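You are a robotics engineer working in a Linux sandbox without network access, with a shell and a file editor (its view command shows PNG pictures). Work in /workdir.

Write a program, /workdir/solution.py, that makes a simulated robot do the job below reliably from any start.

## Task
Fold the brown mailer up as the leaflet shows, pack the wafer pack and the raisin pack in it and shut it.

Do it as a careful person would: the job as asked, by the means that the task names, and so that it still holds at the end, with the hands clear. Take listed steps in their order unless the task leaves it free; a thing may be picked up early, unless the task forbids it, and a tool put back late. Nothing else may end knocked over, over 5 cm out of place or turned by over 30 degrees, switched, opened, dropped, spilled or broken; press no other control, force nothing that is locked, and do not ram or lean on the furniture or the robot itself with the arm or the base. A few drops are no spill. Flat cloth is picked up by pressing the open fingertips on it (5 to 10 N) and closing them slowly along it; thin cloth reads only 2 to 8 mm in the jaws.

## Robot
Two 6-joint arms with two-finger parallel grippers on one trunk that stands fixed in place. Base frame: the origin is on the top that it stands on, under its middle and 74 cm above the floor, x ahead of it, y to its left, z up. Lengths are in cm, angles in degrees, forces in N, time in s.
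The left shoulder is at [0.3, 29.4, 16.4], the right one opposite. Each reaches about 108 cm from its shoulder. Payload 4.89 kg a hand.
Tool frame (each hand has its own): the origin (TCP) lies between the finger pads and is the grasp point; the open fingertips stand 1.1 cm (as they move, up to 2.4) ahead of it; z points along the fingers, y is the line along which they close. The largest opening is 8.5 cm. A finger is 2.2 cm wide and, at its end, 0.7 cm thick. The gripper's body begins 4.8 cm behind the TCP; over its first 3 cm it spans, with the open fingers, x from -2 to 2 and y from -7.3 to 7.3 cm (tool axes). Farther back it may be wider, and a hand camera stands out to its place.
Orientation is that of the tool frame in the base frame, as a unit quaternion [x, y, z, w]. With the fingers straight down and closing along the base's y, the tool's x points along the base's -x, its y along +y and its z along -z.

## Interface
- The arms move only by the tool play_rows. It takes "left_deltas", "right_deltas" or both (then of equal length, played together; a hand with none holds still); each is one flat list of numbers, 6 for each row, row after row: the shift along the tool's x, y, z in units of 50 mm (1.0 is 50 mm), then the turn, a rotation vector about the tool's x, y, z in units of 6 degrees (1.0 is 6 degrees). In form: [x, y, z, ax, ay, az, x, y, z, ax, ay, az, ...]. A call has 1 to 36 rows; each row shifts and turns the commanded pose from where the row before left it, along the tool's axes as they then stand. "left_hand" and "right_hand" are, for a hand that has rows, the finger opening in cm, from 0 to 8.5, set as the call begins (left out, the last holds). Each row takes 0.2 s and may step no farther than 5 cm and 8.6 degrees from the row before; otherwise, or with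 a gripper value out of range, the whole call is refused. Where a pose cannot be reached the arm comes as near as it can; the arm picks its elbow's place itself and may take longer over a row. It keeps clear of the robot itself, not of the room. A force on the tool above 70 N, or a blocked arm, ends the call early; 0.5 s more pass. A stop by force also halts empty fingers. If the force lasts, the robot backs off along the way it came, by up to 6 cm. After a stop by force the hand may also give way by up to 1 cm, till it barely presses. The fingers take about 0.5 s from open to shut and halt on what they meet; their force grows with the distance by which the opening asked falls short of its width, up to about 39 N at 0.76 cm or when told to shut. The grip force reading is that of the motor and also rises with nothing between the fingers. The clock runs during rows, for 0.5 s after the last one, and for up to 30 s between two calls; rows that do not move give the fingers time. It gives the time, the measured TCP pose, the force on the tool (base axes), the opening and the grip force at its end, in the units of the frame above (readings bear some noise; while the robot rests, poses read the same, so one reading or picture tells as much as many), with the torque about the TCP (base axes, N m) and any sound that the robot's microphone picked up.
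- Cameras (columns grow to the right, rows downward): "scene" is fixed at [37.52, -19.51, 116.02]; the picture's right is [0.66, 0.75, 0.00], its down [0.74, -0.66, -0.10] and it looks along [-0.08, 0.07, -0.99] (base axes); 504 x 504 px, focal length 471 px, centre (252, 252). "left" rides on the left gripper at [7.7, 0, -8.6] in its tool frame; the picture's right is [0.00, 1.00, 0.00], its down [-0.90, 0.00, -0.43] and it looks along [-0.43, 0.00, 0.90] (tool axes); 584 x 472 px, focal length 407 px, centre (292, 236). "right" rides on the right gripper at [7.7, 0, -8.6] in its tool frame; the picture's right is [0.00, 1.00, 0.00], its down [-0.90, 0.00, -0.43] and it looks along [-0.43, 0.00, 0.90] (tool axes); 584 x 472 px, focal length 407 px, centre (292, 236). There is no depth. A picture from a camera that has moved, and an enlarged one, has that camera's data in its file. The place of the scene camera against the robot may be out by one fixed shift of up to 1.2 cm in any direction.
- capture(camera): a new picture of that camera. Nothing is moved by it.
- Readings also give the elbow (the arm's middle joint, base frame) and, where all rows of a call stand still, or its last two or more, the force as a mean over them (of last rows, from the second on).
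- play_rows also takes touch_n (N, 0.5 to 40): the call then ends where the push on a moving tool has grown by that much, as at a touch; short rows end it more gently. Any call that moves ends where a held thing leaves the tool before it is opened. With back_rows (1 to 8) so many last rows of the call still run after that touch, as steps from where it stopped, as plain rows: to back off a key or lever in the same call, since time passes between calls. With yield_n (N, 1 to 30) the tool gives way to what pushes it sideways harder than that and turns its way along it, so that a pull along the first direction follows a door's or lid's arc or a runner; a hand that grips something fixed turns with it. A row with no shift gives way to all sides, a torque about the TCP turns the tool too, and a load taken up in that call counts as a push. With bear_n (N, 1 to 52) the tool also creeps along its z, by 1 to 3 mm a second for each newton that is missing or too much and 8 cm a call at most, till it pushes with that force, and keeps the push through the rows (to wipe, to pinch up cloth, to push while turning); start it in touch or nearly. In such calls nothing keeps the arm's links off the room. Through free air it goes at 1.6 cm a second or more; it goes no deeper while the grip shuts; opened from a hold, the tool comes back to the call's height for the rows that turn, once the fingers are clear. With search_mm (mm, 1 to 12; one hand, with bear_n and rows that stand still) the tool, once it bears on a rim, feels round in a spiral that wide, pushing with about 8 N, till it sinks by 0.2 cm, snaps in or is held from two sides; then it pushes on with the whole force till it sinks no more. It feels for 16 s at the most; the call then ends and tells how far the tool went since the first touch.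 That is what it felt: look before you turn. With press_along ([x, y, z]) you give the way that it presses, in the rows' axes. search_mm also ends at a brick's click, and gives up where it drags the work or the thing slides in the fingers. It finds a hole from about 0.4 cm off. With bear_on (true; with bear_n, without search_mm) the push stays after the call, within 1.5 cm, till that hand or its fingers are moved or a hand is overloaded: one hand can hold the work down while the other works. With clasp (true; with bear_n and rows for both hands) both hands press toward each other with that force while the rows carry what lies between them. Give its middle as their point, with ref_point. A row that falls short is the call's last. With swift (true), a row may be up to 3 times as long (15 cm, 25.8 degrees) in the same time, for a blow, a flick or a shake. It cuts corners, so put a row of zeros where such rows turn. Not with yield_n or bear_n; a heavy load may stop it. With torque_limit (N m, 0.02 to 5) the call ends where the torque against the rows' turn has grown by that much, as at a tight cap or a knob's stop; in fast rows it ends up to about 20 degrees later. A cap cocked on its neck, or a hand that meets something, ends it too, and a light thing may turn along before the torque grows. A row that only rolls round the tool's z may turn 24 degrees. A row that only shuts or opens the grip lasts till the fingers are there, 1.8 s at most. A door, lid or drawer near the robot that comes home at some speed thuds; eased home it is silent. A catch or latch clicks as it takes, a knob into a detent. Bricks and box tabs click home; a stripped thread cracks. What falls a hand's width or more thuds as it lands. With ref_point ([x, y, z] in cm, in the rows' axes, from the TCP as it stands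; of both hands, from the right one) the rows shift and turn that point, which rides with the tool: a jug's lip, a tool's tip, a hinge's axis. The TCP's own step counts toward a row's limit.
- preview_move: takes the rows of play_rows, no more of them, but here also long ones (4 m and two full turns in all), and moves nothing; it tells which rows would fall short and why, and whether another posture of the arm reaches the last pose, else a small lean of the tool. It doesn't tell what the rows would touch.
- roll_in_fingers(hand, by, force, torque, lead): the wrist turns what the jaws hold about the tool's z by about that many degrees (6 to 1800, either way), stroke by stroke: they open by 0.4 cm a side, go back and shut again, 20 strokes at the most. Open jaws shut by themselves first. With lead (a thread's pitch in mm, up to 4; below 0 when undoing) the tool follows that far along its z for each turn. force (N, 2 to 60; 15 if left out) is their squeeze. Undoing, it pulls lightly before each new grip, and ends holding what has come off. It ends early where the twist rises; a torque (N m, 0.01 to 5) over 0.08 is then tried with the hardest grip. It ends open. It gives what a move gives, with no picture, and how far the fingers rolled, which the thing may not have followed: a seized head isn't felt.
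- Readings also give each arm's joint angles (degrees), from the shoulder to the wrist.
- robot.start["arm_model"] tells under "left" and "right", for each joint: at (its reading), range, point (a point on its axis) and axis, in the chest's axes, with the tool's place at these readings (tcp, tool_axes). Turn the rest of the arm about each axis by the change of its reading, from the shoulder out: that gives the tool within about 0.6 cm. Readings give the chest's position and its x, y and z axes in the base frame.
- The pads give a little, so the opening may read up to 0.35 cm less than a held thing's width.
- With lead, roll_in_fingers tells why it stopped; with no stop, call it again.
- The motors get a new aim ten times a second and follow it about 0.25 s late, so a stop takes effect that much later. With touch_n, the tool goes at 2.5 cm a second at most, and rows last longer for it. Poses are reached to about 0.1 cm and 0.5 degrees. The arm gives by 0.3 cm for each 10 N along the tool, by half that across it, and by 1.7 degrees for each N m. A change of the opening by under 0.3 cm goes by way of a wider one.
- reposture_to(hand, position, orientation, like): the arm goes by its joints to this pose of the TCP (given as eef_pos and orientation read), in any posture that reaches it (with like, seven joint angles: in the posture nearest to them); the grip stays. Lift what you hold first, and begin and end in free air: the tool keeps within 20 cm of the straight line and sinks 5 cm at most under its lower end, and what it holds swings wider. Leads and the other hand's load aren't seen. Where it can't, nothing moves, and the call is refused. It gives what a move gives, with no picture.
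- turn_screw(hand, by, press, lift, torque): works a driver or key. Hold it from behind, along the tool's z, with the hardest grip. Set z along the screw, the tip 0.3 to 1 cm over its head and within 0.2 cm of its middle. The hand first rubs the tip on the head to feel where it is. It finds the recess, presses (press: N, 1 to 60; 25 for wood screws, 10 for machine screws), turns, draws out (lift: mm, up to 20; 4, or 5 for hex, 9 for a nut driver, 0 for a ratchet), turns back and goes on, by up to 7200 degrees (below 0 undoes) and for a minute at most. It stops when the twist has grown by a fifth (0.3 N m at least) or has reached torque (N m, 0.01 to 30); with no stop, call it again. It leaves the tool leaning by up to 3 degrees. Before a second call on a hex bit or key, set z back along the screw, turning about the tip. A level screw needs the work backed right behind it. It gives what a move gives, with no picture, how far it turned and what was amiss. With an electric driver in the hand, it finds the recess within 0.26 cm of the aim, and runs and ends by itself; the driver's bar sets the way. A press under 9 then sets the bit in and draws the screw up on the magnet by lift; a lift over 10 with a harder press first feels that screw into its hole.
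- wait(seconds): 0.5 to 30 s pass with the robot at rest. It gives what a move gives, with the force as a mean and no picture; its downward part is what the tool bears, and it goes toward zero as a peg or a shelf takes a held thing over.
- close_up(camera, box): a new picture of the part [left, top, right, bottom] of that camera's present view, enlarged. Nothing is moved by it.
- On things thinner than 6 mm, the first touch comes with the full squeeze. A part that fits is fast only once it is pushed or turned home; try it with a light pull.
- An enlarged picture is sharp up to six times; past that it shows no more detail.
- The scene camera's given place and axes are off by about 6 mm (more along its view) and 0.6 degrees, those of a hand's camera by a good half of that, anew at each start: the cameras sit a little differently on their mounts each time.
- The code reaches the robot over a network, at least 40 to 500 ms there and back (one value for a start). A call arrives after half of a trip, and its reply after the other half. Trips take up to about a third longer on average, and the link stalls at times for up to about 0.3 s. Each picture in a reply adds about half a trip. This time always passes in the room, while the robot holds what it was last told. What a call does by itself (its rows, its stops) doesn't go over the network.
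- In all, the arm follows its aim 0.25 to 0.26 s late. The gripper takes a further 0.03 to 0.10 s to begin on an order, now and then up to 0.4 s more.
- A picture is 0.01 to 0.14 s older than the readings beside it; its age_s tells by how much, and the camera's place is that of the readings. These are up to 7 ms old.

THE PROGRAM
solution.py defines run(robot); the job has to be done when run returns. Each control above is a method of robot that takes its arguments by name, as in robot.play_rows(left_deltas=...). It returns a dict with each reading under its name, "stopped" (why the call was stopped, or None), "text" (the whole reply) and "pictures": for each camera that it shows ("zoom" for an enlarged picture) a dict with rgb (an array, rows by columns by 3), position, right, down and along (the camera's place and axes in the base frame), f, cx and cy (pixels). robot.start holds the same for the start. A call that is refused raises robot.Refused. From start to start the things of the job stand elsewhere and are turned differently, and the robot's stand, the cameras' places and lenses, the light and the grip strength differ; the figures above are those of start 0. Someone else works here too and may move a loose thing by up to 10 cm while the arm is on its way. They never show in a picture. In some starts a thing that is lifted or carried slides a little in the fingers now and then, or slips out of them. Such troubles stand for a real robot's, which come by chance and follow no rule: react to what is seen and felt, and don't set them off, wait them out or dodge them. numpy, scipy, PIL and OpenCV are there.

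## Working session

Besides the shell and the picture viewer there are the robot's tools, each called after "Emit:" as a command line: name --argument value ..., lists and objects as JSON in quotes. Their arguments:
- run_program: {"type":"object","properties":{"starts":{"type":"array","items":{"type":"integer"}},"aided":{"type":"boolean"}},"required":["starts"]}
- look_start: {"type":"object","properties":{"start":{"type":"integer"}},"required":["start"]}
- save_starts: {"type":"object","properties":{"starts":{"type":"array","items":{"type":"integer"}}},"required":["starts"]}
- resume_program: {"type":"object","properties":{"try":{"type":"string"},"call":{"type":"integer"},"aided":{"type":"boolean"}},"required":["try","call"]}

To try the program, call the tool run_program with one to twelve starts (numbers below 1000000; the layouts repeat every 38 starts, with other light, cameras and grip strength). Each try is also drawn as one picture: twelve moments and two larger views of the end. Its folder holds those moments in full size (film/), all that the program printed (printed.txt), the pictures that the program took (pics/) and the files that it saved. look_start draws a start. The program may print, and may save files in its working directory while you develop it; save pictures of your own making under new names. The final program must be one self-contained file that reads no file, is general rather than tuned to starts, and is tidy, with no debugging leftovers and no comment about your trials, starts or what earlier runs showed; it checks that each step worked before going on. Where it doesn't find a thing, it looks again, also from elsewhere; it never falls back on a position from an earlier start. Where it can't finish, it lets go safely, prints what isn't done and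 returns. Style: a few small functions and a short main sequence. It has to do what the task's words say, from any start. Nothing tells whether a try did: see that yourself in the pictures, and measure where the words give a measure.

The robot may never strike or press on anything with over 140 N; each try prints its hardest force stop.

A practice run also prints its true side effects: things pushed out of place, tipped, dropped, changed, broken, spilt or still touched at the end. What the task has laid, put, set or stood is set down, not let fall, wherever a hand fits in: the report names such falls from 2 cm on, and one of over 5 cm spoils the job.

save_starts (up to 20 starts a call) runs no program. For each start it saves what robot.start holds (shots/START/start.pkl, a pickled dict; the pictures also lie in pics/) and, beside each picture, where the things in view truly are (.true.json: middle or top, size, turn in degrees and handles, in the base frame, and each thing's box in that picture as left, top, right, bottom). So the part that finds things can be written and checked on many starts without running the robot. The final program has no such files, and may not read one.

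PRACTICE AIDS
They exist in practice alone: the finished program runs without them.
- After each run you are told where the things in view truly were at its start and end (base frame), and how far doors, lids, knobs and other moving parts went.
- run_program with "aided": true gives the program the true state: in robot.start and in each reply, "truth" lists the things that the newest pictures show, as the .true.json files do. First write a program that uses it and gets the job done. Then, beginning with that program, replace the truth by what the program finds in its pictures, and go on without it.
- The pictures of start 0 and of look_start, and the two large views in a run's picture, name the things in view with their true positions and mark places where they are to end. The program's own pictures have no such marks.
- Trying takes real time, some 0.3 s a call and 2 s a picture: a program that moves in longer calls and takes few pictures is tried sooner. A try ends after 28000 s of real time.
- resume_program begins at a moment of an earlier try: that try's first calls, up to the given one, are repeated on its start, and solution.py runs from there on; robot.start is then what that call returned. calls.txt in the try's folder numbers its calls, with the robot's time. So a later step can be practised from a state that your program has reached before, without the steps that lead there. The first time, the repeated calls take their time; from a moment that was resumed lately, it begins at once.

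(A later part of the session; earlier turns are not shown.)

Emit:
run_program --starts '[221,223,225,230,231,232,233,234,235,236,237,238]'

```text
start 221: the program ran to its end; ended at 171 s after 99 calls; force stops 1, the hardest at 70 N; side effects: none; picture: runs/100_start221/film.png
truly, at the start (base frame, cm): brown mailer middle [24.1, -3.3, 0.2], turned 82.0 degrees; wafer pack middle [27.8, -35.1, 0.9], turned 61.0 degrees; brown mailer inside top [23.7, -3.2, 0.3], turned 82.0 degrees; raisin pack middle [18.7, 28.5, 0.9], turned 177.0 degrees; brown mailer left front ear middle [31.0, -15.9, 0.2], turned to -0.0 degrees (shut 90.0, open 0.0); brown mailer right front ear middle [34.3, 6.9, 0.2], turned to -0.0 degrees (shut 90.0, open 0.0); brown mailer left inner wall middle [21.3, -22.5, 0.2], turned to 0.0 degrees (shut 90.0, open 0.0); brown mailer left wall top middle [21.8, -19.1, 0.2], turned to 0.0 degrees (shut 90.0, open 0.0); brown mailer left outer wall middle [22.3, -15.6, 0.2], turned to -0.0 degrees (shut 90.0, open 0.0); brown mailer right inner wall middle [26.9, 16.0, 0.2], turned to 0.0 degrees (shut 90.0, open 0.0); brown mailer front wall middle [32.8, -4.5, 0.2], turned to 0.0 degrees (shut 90.0, open 0.0); brown mailer right wall top middle [26.4, 12.6, 0.2], turned to 0.0 degrees (shut 90.0, open 0.0); brown mailer right outer wall middle [25.9, 9.1, 0.2], turned to -0.0 degrees (shut 90.0, open 0.0)
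truly, at the end (base frame, cm): brown mailer middle [24.1, -3.4, 0.2], turned 82.0 degrees; wafer pack middle [28.0, -45.4, 0.9], turned 0.0 degrees; brown mailer inside top [23.7, -3.3, 0.3], turned 82.0 degrees; raisin pack middle [28.0, 45.4, 0.9], turned 120.0 degrees; brown mailer right front ear middle [34.3, 6.7, 0.2], turned to 0.0 degrees (shut 90.0, open 0.0); brown mailer front wall middle [32.8, -4.7, 0.2], turned to 0.1 degrees (shut 90.0, open 0.0); brown mailer left outer wall middle [22.3, -15.7, 0.2], turned to 0.0 degrees (shut 90.0, open 0.0); brown mailer back wall middle [15.4, -2.1, 0.2], turned to -0.0 degrees (shut 90.0, open 0.0); brown mailer left front ear middle [31.0, -16.0, 0.2], turned to 0.0 degrees (shut 90.0, open 0.0); brown mailer left back ear middle [13.9, -13.5, 0.2], turned to 0.0 degrees (shut 90.0, open 0.0); brown mailer left wall top middle [21.8, -19.2, 0.2], turned to -0.0 degrees (shut 90.0, open 0.0); brown mailer right outer wall middle [25.9, 9.0, 0.2], turned to 0.1 degrees (shut 90.0, open 0.0); brown mailer right wall top middle [26.4, 12.4, 0.2], turned to -0.0 degrees (shut 90.0, open 0.0); brown mailer left inner wall middle [21.3, -22.6, 0.2], turned to -0.0 degrees (shut 90.0, open 0.0); brown mailer right inner wall middle [26.9, 15.8, 0.2], turned to -0.0 degrees (shut 90.0, open 0.0); brown mailer right back ear middle [17.2, 9.3, 0.2], turned to 0.0 degrees (shut 90.0, open 0.0)
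truly, parts that move: brown mailer left front ear turns from 90 (shut) to 0 (open) degrees: -0 at the start, -0 to -0 on the way, 0 at the end; brown mailer right front ear turns from 90 (shut) to 0 (open) degrees: -0 at the start, -0 to -0 on the way, 0 at the end; brown mailer left inner wall turns from 90 (shut) to 0 (open) degrees: 0 at the start, 0 to 0 on the way, -0 at the end; brown mailer left wall top turns from 90 (shut) to 0 (open) degrees: 0 at the start, 0 to 0 on the way, -0 at the end; brown mailer left outer wall turns from 90 (shut) to 0 (open) degrees: -0 at the start, -0 to 0.1 on the way, 0 at the end; brown mailer right inner wall turns from 90 (shut) to 0 (open) degrees: 0 at the start, 0 to 0 on the way, -0 at the end; brown mailer front wall turns from 90 (shut) to 0 (open) degrees: 0 at the start, 0 to 0.1 on the way, 0.1 at the end; brown mailer right wall top turns from 90 (shut) to 0 (open) degrees: 0 at the start, 0 to 0 on the way, -0 at the end
   ! 93 ['drag_blank', 'scoop'] stopped in row 4 (left hand): the force on the tool passed its limit at 70 N (the readings are from after the stop); the commanded pose is now the measured one
FAILED at call 93 Failure('stopped in row 4 (left hand): the force on the tool passed its limit at 70 N (the readings are from after the stop); the commanded pose is now the measured one') @ fetch:896>drag_blank:867>scoop:774>play:319>check:22
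Not done: folding the mailer, packing it, shutting it (stopped in row 4 (left hand): the force on the tool passed its limit at 70 N (the readings are from after the stop); the commanded pose is now the measured one)

start 223: the program ran to its end; ended at 803 s after 385 calls; force stops 0; side effects: none; picture: runs/100_start223/film.png
truly, at the start (base frame, cm): brown mailer middle [0.9, 17.6, 0.2], turned -107.0 degrees; wafer pack middle [29.2, 49.3, 0.9], turned 37.0 degrees; raisin pack middle [7.9, -20.4, 0.9], turned 50.0 degrees; mailer leaflet middle [46.0, 3.1, 13.3], turned -89.0 degrees
truly, at the end (base frame, cm): brown mailer middle [21.6, -4.2, 0.2], turned 113.0 degrees; wafer pack middle [19.2, -4.8, 1.2], turned -65.0 degrees; brown mailer inside top [21.2, -4.3, 0.3], turned 113.0 degrees; brown mailer left wall top middle [25.1, -12.5, 6.4], turned to 92.4 degrees (shut 90.0, open 0.0); brown mailer left outer wall middle [25.2, -12.8, 3.3], turned to 89.5 degrees (shut 90.0, open 0.0); brown mailer left lid wing middle [24.3, -11.7, 4.1], turned to 95.3 degrees (shut 90.0, open 0.0); brown mailer left front ear middle [28.2, -11.2, 3.4], turned to 89.5 degrees (shut 90.0, open 0.0); brown mailer left inner wall middle [24.9, -12.2, 3.3], turned to 87.0 degrees (shut 90.0, open 0.0); mailer leaflet middle [46.0, 3.1, 13.3], turned -89.0 degrees
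truly, parts that move: brown mailer left outer wall turns from 90 (shut) to 0 (open) degrees: -0 at the start, -0 to 90.5 on the way, 89.5 at the end; brown mailer left inner wall turns from 90 (shut) to 0 (open) degrees: 0 at the start, 0 to 137.7 on the way, 87 at the end; brown mailer left front ear turns from 90 (shut) to 0 (open) degrees: -0 at the start, -66.9 to 154.8 on the way, 89.5 at the end; brown mailer lid turns from 90 (shut) to 0 (open) degrees: -0 at the start, -43.1 to 93.4 on the way, 93.3 at the end; brown mailer back wall turns from 90 (shut) to 0 (open) degrees: -0 at the start, -0 to 154.2 on the way, 87.2 at the end; brown mailer right lid wing turns from 90 (shut) to 0 (open) degrees: 0 at the start, -7 to 172 on the way, 98.1 at the end; brown mailer right back ear turns from 90 (shut) to 0 (open) degrees: 0 at the start, -55.5 to 168 on the way, 89.5 at the end; brown mailer left lid wing turns from 90 (shut) to 0 (open) degrees: 0 at the start, 0 to 172 on the way, 95.3 at the end

start 225: the program ran to its end; ended at 944 s after 449 calls; force stops 1, the hardest at 70 N; side effects: none; picture: runs/100_start225/film.png
truly, at the start (base frame, cm): brown mailer middle [7.6, 18.0, 0.2], turned -62.0 degrees; wafer pack middle [23.8, 54.4, 0.9], turned 173.0 degrees; brown mailer inside top [8.0, 18.2, 0.3], turned -62.0 degrees; raisin pack middle [27.4, -16.0, 0.9], turned 150.0 degrees; mailer leaflet middle [47.1, 7.4, 13.3], turned -96.0 degrees; brown mailer right lid wing middle [28.0, 16.8, 0.2], turned to 0.0 degrees (shut 90.0, open 0.0); brown mailer right back ear middle [20.6, 11.9, 0.2], turned to 0.0 degrees (shut 90.0, open 0.0); brown mailer tuck flap middle [30.4, 30.0, 0.2], turned to -0.0 degrees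 (shut 90.0, open 0.0); brown mailer lid middle [23.0, 26.1, 0.2], turned to -0.0 degrees (shut 90.0, open 0.0); brown mailer right inner wall middle [16.7, 0.8, 0.2], turned to 0.0 degrees (shut 90.0, open 0.0); brown mailer right wall top middle [15.1, 3.9, 0.2], turned to 0.0 degrees (shut 90.0, open 0.0); brown mailer right outer wall middle [13.4, 7.0, 0.2], turned to -0.0 degrees (shut 90.0, open 0.0); brown mailer back wall middle [15.4, 22.1, 0.2], turned to -0.0 degrees (shut 90.0, open 0.0)
truly, at the end (base frame, cm): brown mailer middle [21.6, -4.1, 0.2], turned 114.0 degrees; wafer pack middle [19.4, -5.6, 1.2], turned 116.0 degrees; brown mailer inside top [21.2, -4.3, 0.3], turned 114.0 degrees; raisin pack middle [23.0, -3.5, 1.2], turned -65.0 degrees; brown mailer left wall top middle [25.2, -12.4, 6.4], turned to 92.0 degrees (shut 90.0, open 0.0); brown mailer left outer wall middle [25.3, -12.7, 3.3], turned to 89.5 degrees (shut 90.0, open 0.0); brown mailer left lid wing middle [24.3, -11.6, 4.1], turned to 97.5 degrees (shut 90.0, open 0.0); brown mailer left front ear middle [28.3, -11.1, 3.4], turned to 89.5 degrees (shut 90.0, open 0.0); brown mailer left inner wall middle [25.1, -12.1, 3.3], turned to 87.3 degrees (shut 90.0, open 0.0); mailer leaflet middle [47.1, 7.4, 13.3], turned -96.0 degrees
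truly, parts that move: brown mailer right lid wing turns from 90 (shut) to 0 (open) degrees: 0 at the start, -4.4 to 172 on the way, 97.6 at the end; brown mailer right back ear turns from 90 (shut) to 0 (open) degrees: 0 at the start, -67 to 172 on the way, 89.5 at the end; brown mailer tuck flap turns from 90 (shut) to 0 (open) degrees: -0 at the start, -19.2 to 112.5 on the way, 85.6 at the end; brown mailer lid turns from 90 (shut) to 0 (open) degrees: -0 at the start, -46.7 to 93.3 on the way, 93.2 at the end; brown mailer right inner wall turns from 90 (shut) to 0 (open) degrees: 0 at the start, 0 to 131.9 on the way, 90.4 at the end; brown mailer right wall top turns from 90 (shut) to 0 (open) degrees: 0 at the start, -1.3 to 90.4 on the way, 88.9 at the end; brown mailer right outer wall turns from 90 (shut) to 0 (open) degrees: -0 at the start, -2.5 to 90.5 on the way, 89.5 at the end; brown mailer back wall turns from 90 (shut) to 0 (open) degrees: -0 at the start, -0 to 157.7 on the way, 87.1 at the end
   ! 187 ['fold_side', 'roll_side'] stopped in row 1 (right hand): the force on the tool passed its limit at 70 N (the readings are from after the stop); the commanded pose is now the measured one

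start 230: the program ran to its end; ended at 818 s after 387 calls; force stops 0; side effects: none; picture: runs/100_start230/film.png
truly, at the start (base frame, cm): brown mailer middle [23.4, 1.5, 0.2], turned 79.0 degrees; wafer pack middle [4.3, -23.6, 0.9], turned -137.0 degrees; brown mailer inside top [23.0, 1.6, 0.3], turned 79.0 degrees; raisin pack middle [12.0, 24.4, 0.9], turned 4.0 degrees; brown mailer left front ear middle [29.7, -11.4, 0.2], turned to -0.0 degrees (shut 90.0, open 0.0); brown mailer right front ear middle [34.1, 11.2, 0.2], turned to -0.0 degrees (shut 90.0, open 0.0); brown mailer front wall middle [32.0, -0.1, 0.2], turned to 0.0 degrees (shut 90.0, open 0.0); brown mailer right inner wall middle [27.1, 20.6, 0.2], turned to 0.0 degrees (shut 90.0, open 0.0); brown mailer right wall top middle [26.4, 17.2, 0.2], turned to 0.0 degrees (shut 90.0, open 0.0); brown mailer right outer wall middle [25.8, 13.8, 0.2], turned to -0.0 degrees (shut 90.0, open 0.0); brown mailer left inner wall middle [19.7, -17.5, 0.2], turned to 0.0 degrees (shut 90.0, open 0.0); brown mailer left wall top middle [20.3, -14.1, 0.2], turned to 0.0 degrees (shut 90.0, open 0.0); brown mailer left outer wall middle [21.0, -10.7, 0.2], turned to -0.0 degrees (shut 90.0, open 0.0)
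truly, at the end (base frame, cm): brown mailer middle [24.9, 4.1, 0.2], turned 66.0 degrees; brown mailer right wall top middle [28.6, 12.3, 6.4], turned to 91.1 degrees (shut 90.0, open 0.0); brown mailer right back ear middle [25.5, 13.7, 3.4], turned to 89.4 degrees (shut 90.0, open 0.0); brown mailer right outer wall middle [28.8, 12.6, 3.3], turned to 89.5 degrees (shut 90.0, open 0.0); brown mailer right inner wall middle [28.5, 11.9, 3.3], turned to 88.2 degrees (shut 90.0, open 0.0); brown mailer right front ear middle [31.8, 10.9, 3.4], turned to 89.4 degrees (shut 90.0, open 0.0); brown mailer lid middle [24.2, 4.4, 6.5], turned to 95.0 degrees (shut 90.0, open 0.0)
truly, parts that move: brown mailer left front ear turns from 90 (shut) to 0 (open) degrees: -0 at the start, -69.1 to 151.2 on the way, 89.4 at the end; brown mailer right front ear turns from 90 (shut) to 0 (open) degrees: -0 at the start, -69.1 to 159.2 on the way, 89.4 at the end; brown mailer front wall turns from 90 (shut) to 0 (open) degrees: 0 at the start, 0 to 160 on the way, 84.9 at the end; brown mailer right inner wall turns from 90 (shut) to 0 (open) degrees: 0 at the start, 0 to 137 on the way, 88.2 at the end; brown mailer right wall top turns from 90 (shut) to 0 (open) degrees: 0 at the start, 0 to 93 on the way, 91.1 at the end; brown mailer right outer wall turns from 90 (shut) to 0 (open) degrees: -0 at the start, -0.1 to 90.5 on the way, 89.5 at the end; brown mailer left inner wall turns from 90 (shut) to 0 (open) degrees: 0 at the start, 0 to 130.4 on the way, 89.4 at the end; brown mailer left wall top turns from 90 (shut) to 0 (open) degrees: 0 at the start, -1.3 to 91.4 on the way, 89.9 at the end

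start 231: the program ran to its end; ended at 102 s after 74 calls; force stops 0; side effects: none; picture: runs/100_start231/film.png
truly, at the start (base frame, cm): brown mailer middle [11.4, 12.9, 0.2], turned -92.0 degrees; wafer pack middle [32.3, 46.7, 0.9], turned 67.0 degrees; brown mailer inside top [11.8, 12.9, 0.3], turned -92.0 degrees; raisin pack middle [14.3, -24.7, 0.9], turned 15.0 degrees; mailer leaflet middle [51.6, 21.2, 13.3], turned -78.0 degrees; brown mailer tuck flap middle [37.1, 11.8, 0.2], turned to -0.0 degrees (shut 90.0, open 0.0); brown mailer right lid wing middle [28.5, 1.6, 0.2], turned to 0.0 degrees (shut 90.0, open 0.0); brown mailer lid middle [28.9, 12.2, 0.2], turned to -0.0 degrees (shut 90.0, open 0.0); brown mailer left lid wing middle [29.3, 22.7, 0.2], turned to 0.0 degrees (shut 90.0, open 0.0); brown mailer back wall middle [20.2, 12.5, 0.2], turned to -0.0 degrees (shut 90.0, open 0.0); brown mailer right back ear middle [19.6, 1.0, 0.2], turned to 0.0 degrees (shut 90.0, open 0.0); brown mailer left back ear middle [20.6, 24.0, 0.2], turned to 0.0 degrees (shut 90.0, open 0.0); brown mailer right outer wall middle [10.9, 0.4, 0.2], turned to -0.0 degrees (shut 90.0, open 0.0); brown mailer right wall top middle [10.8, -3.1, 0.2], turned to 0.0 degrees (shut 90.0, open 0.0); brown mailer right inner wall middle [10.6, -6.5, 0.2], turned to 0.0 degrees (shut 90.0, open 0.0); brown mailer left outer wall middle [11.9, 25.4, 0.2], turned to -0.0 degrees (shut 90.0, open 0.0)
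truly, at the end (base frame, cm): brown mailer middle [11.4, 12.9, 0.2], turned -92.0 degrees; wafer pack middle [32.3, 46.7, 0.9], turned 67.0 degrees; brown mailer inside top [11.8, 12.9, 0.3], turned -92.0 degrees; raisin pack middle [14.3, -24.7, 0.9], turned 15.0 degrees; mailer leaflet middle [51.6, 21.2, 13.3], turned -78.0 degrees; brown mailer left lid wing middle [29.3, 22.7, 0.2], turned to 0.0 degrees (shut 90.0, open 0.0); brown mailer left back ear middle [20.6, 24.0, 0.2], turned to 0.0 degrees (shut 90.0, open 0.0); brown mailer left inner wall middle [12.2, 32.3, 0.2], turned to 0.0 degrees (shut 90.0, open 0.0); brown mailer left wall top middle [12.1, 28.8, 0.2], turned to 0.0 degrees (shut 90.0, open 0.0); brown mailer tuck flap middle [37.1, 11.8, 0.2], turned to -0.0 degrees (shut 90.0, open 0.0); brown mailer lid middle [28.9, 12.2, 0.2], turned to -0.0 degrees (shut 90.0, open 0.0); brown mailer left outer wall middle [11.9, 25.4, 0.2], turned to -0.0 degrees (shut 90.0, open 0.0)
truly, parts that move: brown mailer tuck flap turns from 90 (shut) to 0 (open) degrees: -0 at the start, -0 to -0 on the way, -0 at the end; brown mailer right lid wing turns from 90 (shut) to 0 (open) degrees: 0 at the start, 0 to 0 on the way, 0 at the end; brown mailer lid turns from 90 (shut) to 0 (open) degrees: -0 at the start, -0 to -0 on the way, -0 at the end; brown mailer left lid wing turns from 90 (shut) to 0 (open) degrees: 0 at the start, 0 to 0 on the way, 0 at the end; brown mailer back wall turns from 90 (shut) to 0 (open) degrees: -0 at the start, -0 to -0 on the way, -0 at the end; brown mailer right back ear turns from 90 (shut) to 0 (open) degrees: 0 at the start, 0 to 0 on the way, 0 at the end; brown mailer left back ear turns from 90 (shut) to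 0 (open) degrees: 0 at the start, 0 to 0 on the way, 0 at the end; brown mailer right outer wall turns from 90 (shut) to 0 (open) degrees: -0 at the start, -0 to -0 on the way, -0 at the end
FAILED at call 74 Failure('the wafer pack could not be moved') @ fetch:893>drag_blank:854>park:683>move_pack:677
Not done: folding the mailer, packing it, shutting it (the wafer pack could not be moved)

start 232: the program ran to its end; ended at 906 s after 401 calls; force stops 0; side effects: none; picture: runs/100_start232/film.png
truly, at the start (base frame, cm): brown mailer middle [25.2, -0.4, 0.2], turned 95.0 degrees; wafer pack middle [21.2, -43.3, 0.9], turned 131.0 degrees; brown mailer inside top [24.8, -0.4, 0.3], turned 95.0 degrees; raisin pack middle [23.7, 37.1, 0.9], turned -5.0 degrees; brown mailer right front ear middle [32.9, 11.8, 0.2], turned to -0.0 degrees (shut 90.0, open 0.0); brown mailer front wall middle [34.0, 0.4, 0.2], turned to 0.0 degrees (shut 90.0, open 0.0); brown mailer right inner wall middle [23.5, 18.9, 0.2], turned to 0.0 degrees (shut 90.0, open 0.0); brown mailer right wall top middle [23.8, 15.5, 0.2], turned to 0.0 degrees (shut 90.0, open 0.0); brown mailer right outer wall middle [24.1, 12.1, 0.2], turned to -0.0 degrees (shut 90.0, open 0.0)
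truly, at the end (base frame, cm): brown mailer middle [25.5, 4.0, 0.2], turned 66.0 degrees; brown mailer right wall top middle [29.1, 12.2, 6.5], turned to 90.4 degrees (shut 90.0, open 0.0); brown mailer right back ear middle [25.9, 13.6, 3.4], turned to 89.4 degrees (shut 90.0, open 0.0); brown mailer right outer wall middle [29.2, 12.5, 3.3], turned to 89.5 degrees (shut 90.0, open 0.0); brown mailer right inner wall middle [28.9, 11.9, 3.4], turned to 89.0 degrees (shut 90.0, open 0.0); brown mailer right front ear middle [32.1, 10.9, 3.3], turned to 89.5 degrees (shut 90.0, open 0.0); brown mailer lid middle [24.8, 4.3, 6.4], turned to 95.2 degrees (shut 90.0, open 0.0)
truly, parts that move: brown mailer right front ear turns from 90 (shut) to 0 (open) degrees: -0 at the start, -66.9 to 147.9 on the way, 89.5 at the end; brown mailer front wall turns from 90 (shut) to 0 (open) degrees: 0 at the start, 0 to 159.6 on the way, 86.4 at the end; brown mailer right inner wall turns from 90 (shut) to 0 (open) degrees: 0 at the start, -0.1 to 138.1 on the way, 89 at the end; brown mailer right wall top turns from 90 (shut) to 0 (open) degrees: 0 at the start, -0.1 to 93.5 on the way, 90.4 at the end; brown mailer right outer wall turns from 90 (shut) to 0 (open) degrees: -0 at the start, -0 to 90.5 on the way, 89.5 at the end; brown mailer right back ear turns from 90 (shut) to 0 (open) degrees: 0 at the start, -69.2 to 172 on the way, 89.4 at the end; brown mailer right lid wing turns from 90 (shut) to 0 (open) degrees: 0 at the start, 0 to 172 on the way, 98.9 at the end; brown mailer back wall turns from 90 (shut) to 0 (open) degrees: -0 at the start, -0 to 158.3 on the way, 84.6 at the end

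start 233: the program ran to its end; ended at 806 s after 392 calls; force stops 0; side effects: none; picture: runs/100_start233/film.png
truly, at the start (base frame, cm): brown mailer middle [29.7, -0.6, 0.2], turned 94.0 degrees; wafer pack middle [29.3, -33.9, 0.9], turned 156.0 degrees; brown mailer inside top [29.3, -0.7, 0.3], turned 94.0 degrees; raisin pack middle [23.6, 42.6, 0.9], turned -154.0 degrees; brown mailer right front ear middle [37.5, 11.4, 0.2], turned to -0.0 degrees (shut 90.0, open 0.0); brown mailer left front ear middle [39.1, -11.5, 0.2], turned to -0.0 degrees (shut 90.0, open 0.0); brown mailer right inner wall middle [28.3, 18.7, 0.2], turned to 0.0 degrees (shut 90.0, open 0.0); brown mailer right wall top middle [28.6, 15.3, 0.2], turned to 0.0 degrees (shut 90.0, open 0.0); brown mailer front wall middle [38.4, 0.0, 0.2], turned to 0.0 degrees (shut 90.0, open 0.0); brown mailer right outer wall middle [28.8, 11.8, 0.2], turned to -0.0 degrees (shut 90.0, open 0.0); brown mailer left inner wall middle [31.0, -20.0, 0.2], turned to 0.0 degrees (shut 90.0, open 0.0); brown mailer left wall top middle [30.8, -16.6, 0.2], turned to 0.0 degrees (shut 90.0, open 0.0); brown mailer left outer wall middle [30.6, -13.1, 0.2], turned to -0.0 degrees (shut 90.0, open 0.0); brown mailer right back ear middle [20.2, 10.2, 0.2], turned to 0.0 degrees (shut 90.0, open 0.0); brown mailer left back ear middle [21.8, -12.7, 0.2], turned to 0.0 degrees (shut 90.0, open 0.0)
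truly, at the end (base frame, cm): brown mailer middle [24.8, 4.2, 0.2], turned 65.0 degrees; brown mailer right wall top middle [28.6, 12.3, 6.5], turned to 90.9 degrees (shut 90.0, open 0.0); brown mailer right outer wall middle [28.7, 12.6, 3.3], turned to 89.5 degrees (shut 90.0, open 0.0); brown mailer right inner wall middle [28.4, 12.0, 3.3], turned to 88.5 degrees (shut 90.0, open 0.0); brown mailer right front ear middle [31.7, 10.9, 3.4], turned to 89.4 degrees (shut 90.0, open 0.0); brown mailer lid middle [24.2, 4.4, 6.4], turned to 94.2 degrees (shut 90.0, open 0.0)
truly, parts that move: brown mailer right front ear turns from 90 (shut) to 0 (open) degrees: -0 at the start, -72.2 to 154.6 on the way, 89.4 at the end; brown mailer left front ear turns from 90 (shut) to 0 (open) degrees: -0 at the start, -72.2 to 152.6 on the way, 89.4 at the end; brown mailer right inner wall turns from 90 (shut) to 0 (open) degrees: 0 at the start, 0 to 137.4 on the way, 88.5 at the end; brown mailer right wall top turns from 90 (shut) to 0 (open) degrees: 0 at the start, 0 to 92.5 on the way, 90.9 at the end; brown mailer front wall turns from 90 (shut) to 0 (open) degrees: 0 at the start, 0 to 160.9 on the way, 84.8 at the end; brown mailer right outer wall turns from 90 (shut) to 0 (open) degrees: -0 at the start, -0 to 90.5 on the way, 89.5 at the end; brown mailer left inner wall turns from 90 (shut) to 0 (open) degrees: 0 at the start, 0 to 132 on the way, 90.7 at the end; brown mailer left wall top turns from 90 (shut) to 0 (open) degrees: 0 at the start, -1.3 to 90 on the way, 88.6 at the end
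   ! 60 ['move_pack', 'pick'] left hand out of reach, approached as far as the arm can: row 6 (row 6: the arm would meet the robot's body; short by 0.3 cm and 0.0 degrees)

start 234: the program ran to its end; ended at 864 s after 427 calls; force stops 0; side effects: none; picture: runs/100_start234/film.png
truly, at the start (base frame, cm): brown mailer middle [16.3, 7.2, 0.2], turned 84.0 degrees; wafer pack middle [22.5, -25.5, 0.9], turned 172.0 degrees; brown mailer inside top [15.9, 7.2, 0.3], turned 84.0 degrees; raisin pack middle [19.5, 36.7, 0.9], turned -61.0 degrees; brown mailer left front ear middle [23.7, -5.1, 0.2], turned to -0.0 degrees (shut 90.0, open 0.0); brown mailer front wall middle [25.0, 6.3, 0.2], turned to 0.0 degrees (shut 90.0, open 0.0)
truly, at the end (base frame, cm): brown mailer middle [24.8, 4.1, 0.2], turned 66.0 degrees; brown mailer right wall top middle [28.5, 12.4, 6.5], turned to 89.5 degrees (shut 90.0, open 0.0); brown mailer right back ear middle [25.4, 13.8, 3.4], turned to 89.4 degrees (shut 90.0, open 0.0); brown mailer right outer wall middle [28.6, 12.7, 3.3], turned to 89.5 degrees (shut 90.0, open 0.0); brown mailer right inner wall middle [28.3, 12.0, 3.4], turned to 89.8 degrees (shut 90.0, open 0.0); brown mailer right front ear middle [31.6, 10.9, 3.4], turned to 89.4 degrees (shut 90.0, open 0.0); brown mailer lid middle [24.1, 4.4, 6.3], turned to 96.1 degrees (shut 90.0, open 0.0)
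truly, parts that move: brown mailer left front ear turns from 90 (shut) to 0 (open) degrees: -0 at the start, -70.4 to 153.5 on the way, 89.4 at the end; brown mailer front wall turns from 90 (shut) to 0 (open) degrees: 0 at the start, 0 to 160.5 on the way, 84.4 at the end; brown mailer right front ear turns from 90 (shut) to 0 (open) degrees: -0 at the start, -70.4 to 160.1 on the way, 89.4 at the end; brown mailer right inner wall turns from 90 (shut) to 0 (open) degrees: 0 at the start, 0 to 137.1 on the way, 89.8 at the end; brown mailer right wall top turns from 90 (shut) to 0 (open) degrees: 0 at the start, 0 to 91 on the way, 89.5 at the end; brown mailer right outer wall turns from 90 (shut) to 0 (open) degrees: -0 at the start, -0 to 90.5 on the way, 89.5 at the end; brown mailer right back ear turns from 90 (shut) to 0 (open) degrees: 0 at the start, -60.4 to 154.2 on the way, 89.4 at the end; brown mailer back wall turns from 90 (shut) to 0 (open) degrees: -0 at the start, -0 to 155.6 on the way, 84.7 at the end

start 235: the program ran to its end; ended at 765 s after 386 calls; force stops 0; side effects: none; picture: runs/100_start235/film.png
truly, at the start (base frame, cm): brown mailer middle [28.4, 5.2, 0.2], turned 69.0 degrees; wafer pack middle [23.8, -33.2, 0.9], turned 87.0 degrees; brown mailer inside top [28.0, 5.3, 0.3], turned 69.0 degrees; raisin pack middle [24.9, 32.3, 0.9], turned -28.0 degrees; brown mailer left front ear middle [32.2, -8.7, 0.2], turned to -0.0 degrees (shut 90.0, open 0.0); brown mailer front wall middle [36.5, 1.9, 0.2], turned to 0.0 degrees (shut 90.0, open 0.0); brown mailer right front ear middle [40.6, 12.7, 0.2], turned to -0.0 degrees (shut 90.0, open 0.0); brown mailer left outer wall middle [23.8,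 -6.5, 0.2], turned to -0.0 degrees (shut 90.0, open 0.0); brown mailer right inner wall middle [35.5, 23.2, 0.2], turned to 0.0 degrees (shut 90.0, open 0.0); brown mailer left wall top middle [22.5, -9.7, 0.2], turned to 0.0 degrees (shut 90.0, open 0.0); brown mailer left inner wall middle [21.2, -12.9, 0.2], turned to 0.0 degrees (shut 90.0, open 0.0)
truly, at the end (base frame, cm): brown mailer middle [25.0, 4.2, 0.2], turned 65.0 degrees; brown mailer right wall top middle [28.8, 12.4, 6.4], turned to 91.8 degrees (shut 90.0, open 0.0); brown mailer right outer wall middle [29.0, 12.7, 3.3], turned to 89.5 degrees (shut 90.0, open 0.0); brown mailer right inner wall middle [28.7, 12.1, 3.3], turned to 87.5 degrees (shut 90.0, open 0.0); brown mailer right front ear middle [31.9, 10.9, 3.4], turned to 89.5 degrees (shut 90.0, open 0.0); brown mailer lid middle [24.4, 4.5, 6.5], turned to 94.1 degrees (shut 90.0, open 0.0)
truly, parts that move: brown mailer left front ear turns from 90 (shut) to 0 (open) degrees: -0 at the start, -68.1 to 151.5 on the way, 89.5 at the end; brown mailer front wall turns from 90 (shut) to 0 (open) degrees: 0 at the start, 0 to 160.1 on the way, 85.2 at the end; brown mailer right front ear turns from 90 (shut) to 0 (open) degrees: -0 at the start, -68.1 to 159.7 on the way, 89.5 at the end; brown mailer left outer wall turns from 90 (shut) to 0 (open) degrees: -0 at the start, -0.1 to 90.4 on the way, 89.5 at the end; brown mailer right inner wall turns from 90 (shut) to 0 (open) degrees: 0 at the start, -0.1 to 138 on the way, 87.5 at the end; brown mailer left wall top turns from 90 (shut) to 0 (open) degrees: 0 at the start, -1.4 to 93 on the way, 91.6 at the end; brown mailer left inner wall turns from 90 (shut) to 0 (open) degrees: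 0 at the start, 0 to 130.1 on the way, 87.8 at the end; brown mailer right wall top turns from 90 (shut) to 0 (open) degrees: 0 at the start, -0.1 to 93.9 on the way, 91.8 at the end

start 236: the program ran to its end; ended at 1134 s after 507 calls; force stops 0; side effects: none; picture: runs/100_start236/film.png
truly, at the start (base frame, cm): brown mailer middle [11.8, 9.8, 0.2], turned -91.0 degrees; wafer pack middle [23.8, 39.0, 0.9], turned -170.0 degrees; raisin pack middle [13.7, -24.8, 0.9], turned 22.0 degrees; mailer leaflet middle [52.1, 10.2, 13.3], turned -99.0 degrees; brown mailer tuck flap middle [37.5, 9.2, 0.2], turned to -0.0 degrees (shut 90.0, open 0.0); brown mailer lid middle [29.2, 9.4, 0.2], turned to -0.0 degrees (shut 90.0, open 0.0); brown mailer right lid wing middle [29.0, -1.1, 0.2], turned to 0.0 degrees (shut 90.0, open 0.0); brown mailer left lid wing middle [29.5, 20.0, 0.2], turned to 0.0 degrees (shut 90.0, open 0.0); brown mailer back wall middle [20.6, 9.6, 0.2], turned to -0.0 degrees (shut 90.0, open 0.0); brown mailer right back ear middle [20.2, -1.9, 0.2], turned to 0.0 degrees (shut 90.0, open 0.0); brown mailer left back ear middle [20.7, 21.1, 0.2], turned to 0.0 degrees (shut 90.0, open 0.0); brown mailer right outer wall middle [11.5, -2.7, 0.2], turned to -0.0 degrees (shut 90.0, open 0.0); brown mailer right wall top middle [11.4, -6.2, 0.2], turned to 0.0 degrees (shut 90.0, open 0.0)
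truly, at the end (base frame, cm): brown mailer middle [21.5, -4.2, 0.2], turned 113.0 degrees; wafer pack middle [18.4, -5.3, 1.2], turned 115.0 degrees; brown mailer inside top [21.2, -4.4, 0.3], turned 113.0 degrees; raisin pack middle [22.4, -4.0, 1.2], turned 115.0 degrees; brown mailer left wall top middle [25.1, -12.6, 6.4], turned to 92.4 degrees (shut 90.0, open 0.0); brown mailer left outer wall middle [25.2, -12.9, 3.3], turned to 89.5 degrees (shut 90.0, open 0.0); brown mailer left lid wing middle [24.2, -11.7, 4.1], turned to 96.7 degrees (shut 90.0, open 0.0); brown mailer left front ear middle [28.2, -11.2, 3.4], turned to 89.5 degrees (shut 90.0, open 0.0); brown mailer left inner wall middle [24.9, -12.2, 3.3], turned to 86.9 degrees (shut 90.0, open 0.0); mailer leaflet middle [52.1, 10.2, 13.3], turned -99.0 degrees
truly, parts that move: brown mailer tuck flap turns from 90 (shut) to 0 (open) degrees: -0 at the start, -20.6 to 112.6 on the way, 85.2 at the end; brown mailer lid turns from 90 (shut) to 0 (open) degrees: -0 at the start, -44 to 93.5 on the way, 93.4 at the end; brown mailer right lid wing turns from 90 (shut) to 0 (open) degrees: 0 at the start, -1.3 to 171.8 on the way, 98.8 at the end; brown mailer left lid wing turns from 90 (shut) to 0 (open) degrees: 0 at the start, 0 to 172 on the way, 96.7 at the end; brown mailer back wall turns from 90 (shut) to 0 (open) degrees: -0 at the start, -0.1 to 155.4 on the way, 86.6 at the end; brown mailer right back ear turns from 90 (shut) to 0 (open) degrees: 0 at the start, -59.6 to 166.3 on the way, 89.5 at the end; brown mailer left back ear turns from 90 (shut) to 0 (open) degrees: 0 at the start, -59.6 to 156.2 on the way, 89.5 at the end; brown mailer right outer wall turns from 90 (shut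) to 0 (open) degrees: -0 at the start, -0.1 to 90.5 on the way, 89.5 at the end

start 237: the program ran to its end; ended at 52 s after 26 calls; force stops 0; side effects: none; picture: runs/100_start237/film.png
truly, at the start (base frame, cm): brown mailer middle [20.3, -1.1, 0.2], turned 121.0 degrees; wafer pack middle [10.4, -27.7, 0.9], turned -47.0 degrees; brown mailer inside top [20.0, -1.3, 0.3], turned 121.0 degrees; raisin pack middle [14.4, 24.7, 0.9], turned 116.0 degrees; brown mailer front wall middle [27.8, 3.4, 0.2], turned to 0.0 degrees (shut 90.0, open 0.0); brown mailer right front ear middle [21.8, 13.2, 0.2], turned to -0.0 degrees (shut 90.0, open 0.0)
truly, at the end (base frame, cm): brown mailer middle [20.3, -1.1, 0.2], turned 121.0 degrees; wafer pack middle [10.4, -27.7, 0.9], turned -47.0 degrees; brown mailer inside top [20.0, -1.3, 0.3], turned 121.0 degrees; raisin pack middle [14.4, 24.7, 0.9], turned 116.0 degrees; brown mailer left lid wing middle [10.7, -19.1, 0.2], turned to 0.0 degrees (shut 90.0, open 0.0); brown mailer lid middle [5.3, -10.1, 0.2], turned to -0.0 degrees (shut 90.0, open 0.0); brown mailer left back ear middle [18.8, -15.4, 0.2], turned to 0.0 degrees (shut 90.0, open 0.0); brown mailer tuck flap middle [-1.7, -14.4, 0.2], turned to -0.0 degrees (shut 90.0, open 0.0); brown mailer back wall middle [12.7, -5.7, 0.2], turned to -0.0 degrees (shut 90.0, open 0.0); brown mailer left outer wall middle [26.7, -11.8, 0.2], turned to -0.0 degrees (shut 90.0, open 0.0); brown mailer right lid wing middle [-0.1, -1.1, 0.2], turned to 0.0 degrees (shut 90.0, open 0.0); brown mailer left wall top middle [28.5, -14.8, 0.2], turned to 0.0 degrees (shut 90.0, open 0.0); brown mailer left inner wall middle [30.3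, -17.7, 0.2], turned to 0.0 degrees (shut 90.0, open 0.0); brown mailer right back ear middle [6.9, 4.3, 0.2], turned to 0.0 degrees (shut 90.0, open 0.0); brown mailer left front ear middle [33.6, -6.5, 0.2], turned to -0.0 degrees (shut 90.0, open 0.0); brown mailer right outer wall middle [13.9, 9.6, 0.2], turned to -0.0 degrees (shut 90.0, open 0.0)
truly, parts that move: brown mailer front wall turns from 90 (shut) to 0 (open) degrees: 0 at the start, 0 to 0 on the way, 0 at the end; brown mailer right front ear turns from 90 (shut) to 0 (open) degrees: -0 at the start, -0 to -0 on the way, -0 at the end; brown mailer right wall top turns from 90 (shut) to 0 (open) degrees: 0 at the start, 0 to 0 on the way, 0 at the end; brown mailer right inner wall turns from 90 (shut) to 0 (open) degrees: 0 at the start, 0 to 0 on the way, 0 at the end; brown mailer right outer wall turns from 90 (shut) to 0 (open) degrees: -0 at the start, -0 to -0 on the way, -0 at the end; brown mailer right back ear turns from 90 (shut) to 0 (open) degrees: 0 at the start, 0 to 0 on the way, 0 at the end; brown mailer back wall turns from 90 (shut) to 0 (open) degrees: -0 at the start, -0 to -0 on the way, -0 at the end; brown mailer left inner wall turns from 90 (shut) to 0 (open) degrees: 0 at the start, 0 to 0 on the way, 0 at the end
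   ! 22 ['pick', 'travel'] right hand out of reach, approached as far as the arm can: row 17 (row 17: the arm would meet the robot's body; short by 0.4 cm and 0.0 degrees)
FAILED at call 22 Failure('the right arm fell short of a pose') @ fetch:896>drag_blank:854>park:683>move_pack:674>pick:629>travel:342>play:316>check:22
   ! 24 ['let_go', 'back_off'] right hand out of reach, approached as far as the arm can: row 1 (row 1: the arm would meet the robot's body; short by 2.5 cm and 0.0 degrees)
   ! 26 ['let_go', 'back_off'] right hand out of reach, approached as far as the arm can: row 1 (row 1: the arm would meet the robot's body; short by 2.5 cm and 0.0 degrees)
Not done: folding the mailer, packing it, shutting it (the right arm fell short of a pose)

start 238: the program ran to its end; ended at 942 s after 411 calls; force stops 0; side effects: none; picture: runs/100_start238/film.png
truly, at the start (base frame, cm): brown mailer middle [22.7, 3.5, 0.2], turned 108.0 degrees; wafer pack middle [20.3, -25.2, 0.9], turned -175.0 degrees; brown mailer inside top [22.3, 3.4, 0.3], turned 108.0 degrees; brown mailer left front ear middle [34.4, -4.8, 0.2], turned to -0.0 degrees (shut 90.0, open 0.0); brown mailer right front ear middle [27.4, 17.1, 0.2], turned to -0.0 degrees (shut 90.0, open 0.0); brown mailer left inner wall middle [28.6, -15.0, 0.2], turned to 0.0 degrees (shut 90.0, open 0.0); brown mailer left wall top middle [27.5, -11.7, 0.2], turned to 0.0 degrees (shut 90.0, open 0.0); brown mailer front wall middle [31.0, 6.2, 0.2], turned to 0.0 degrees (shut 90.0, open 0.0); brown mailer left outer wall middle [26.5, -8.4, 0.2], turned to -0.0 degrees (shut 90.0, open 0.0)
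truly, at the end (base frame, cm): brown mailer middle [24.9, 4.0, 0.2], turned 65.0 degrees; brown mailer right wall top middle [28.7, 12.2, 6.5], turned to 90.7 degrees (shut 90.0, open 0.0); brown mailer right outer wall middle [28.8, 12.5, 3.3], turned to 89.5 degrees (shut 90.0, open 0.0); brown mailer right inner wall middle [28.5, 11.8, 3.3], turned to 88.7 degrees (shut 90.0, open 0.0); brown mailer right front ear middle [31.8, 10.7, 3.4], turned to 89.5 degrees (shut 90.0, open 0.0); brown mailer lid middle [24.3, 4.3, 6.4], turned to 95.0 degrees (shut 90.0, open 0.0)
truly, parts that move: brown mailer left front ear turns from 90 (shut) to 0 (open) degrees: -0 at the start, -68.5 to 149.7 on the way, 89.4 at the end; brown mailer right front ear turns from 90 (shut) to 0 (open) degrees: -0 at the start, -68.5 to 157.8 on the way, 89.5 at the end; brown mailer left inner wall turns from 90 (shut) to 0 (open) degrees: 0 at the start, 0 to 133.9 on the way, 90.8 at the end; brown mailer left wall top turns from 90 (shut) to 0 (open) degrees: 0 at the start, -1.3 to 90 on the way, 88.6 at the end; brown mailer front wall turns from 90 (shut) to 0 (open) degrees: 0 at the start, 0 to 159.8 on the way, 84.9 at the end; brown mailer left outer wall turns from 90 (shut) to 0 (open) degrees: -0 at the start, -0.1 to 90.5 on the way, 89.5 at the end; brown mailer right inner wall turns from 90 (shut) to 0 (open) degrees: 0 at the start, 0 to 136.9 on the way, 88.7 at the end; brown mailer right wall top turns from 90 (shut) to 0 (open) degrees: 0 at the start, -0.1 to 93.1 on the way, 90.7 at the end
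```

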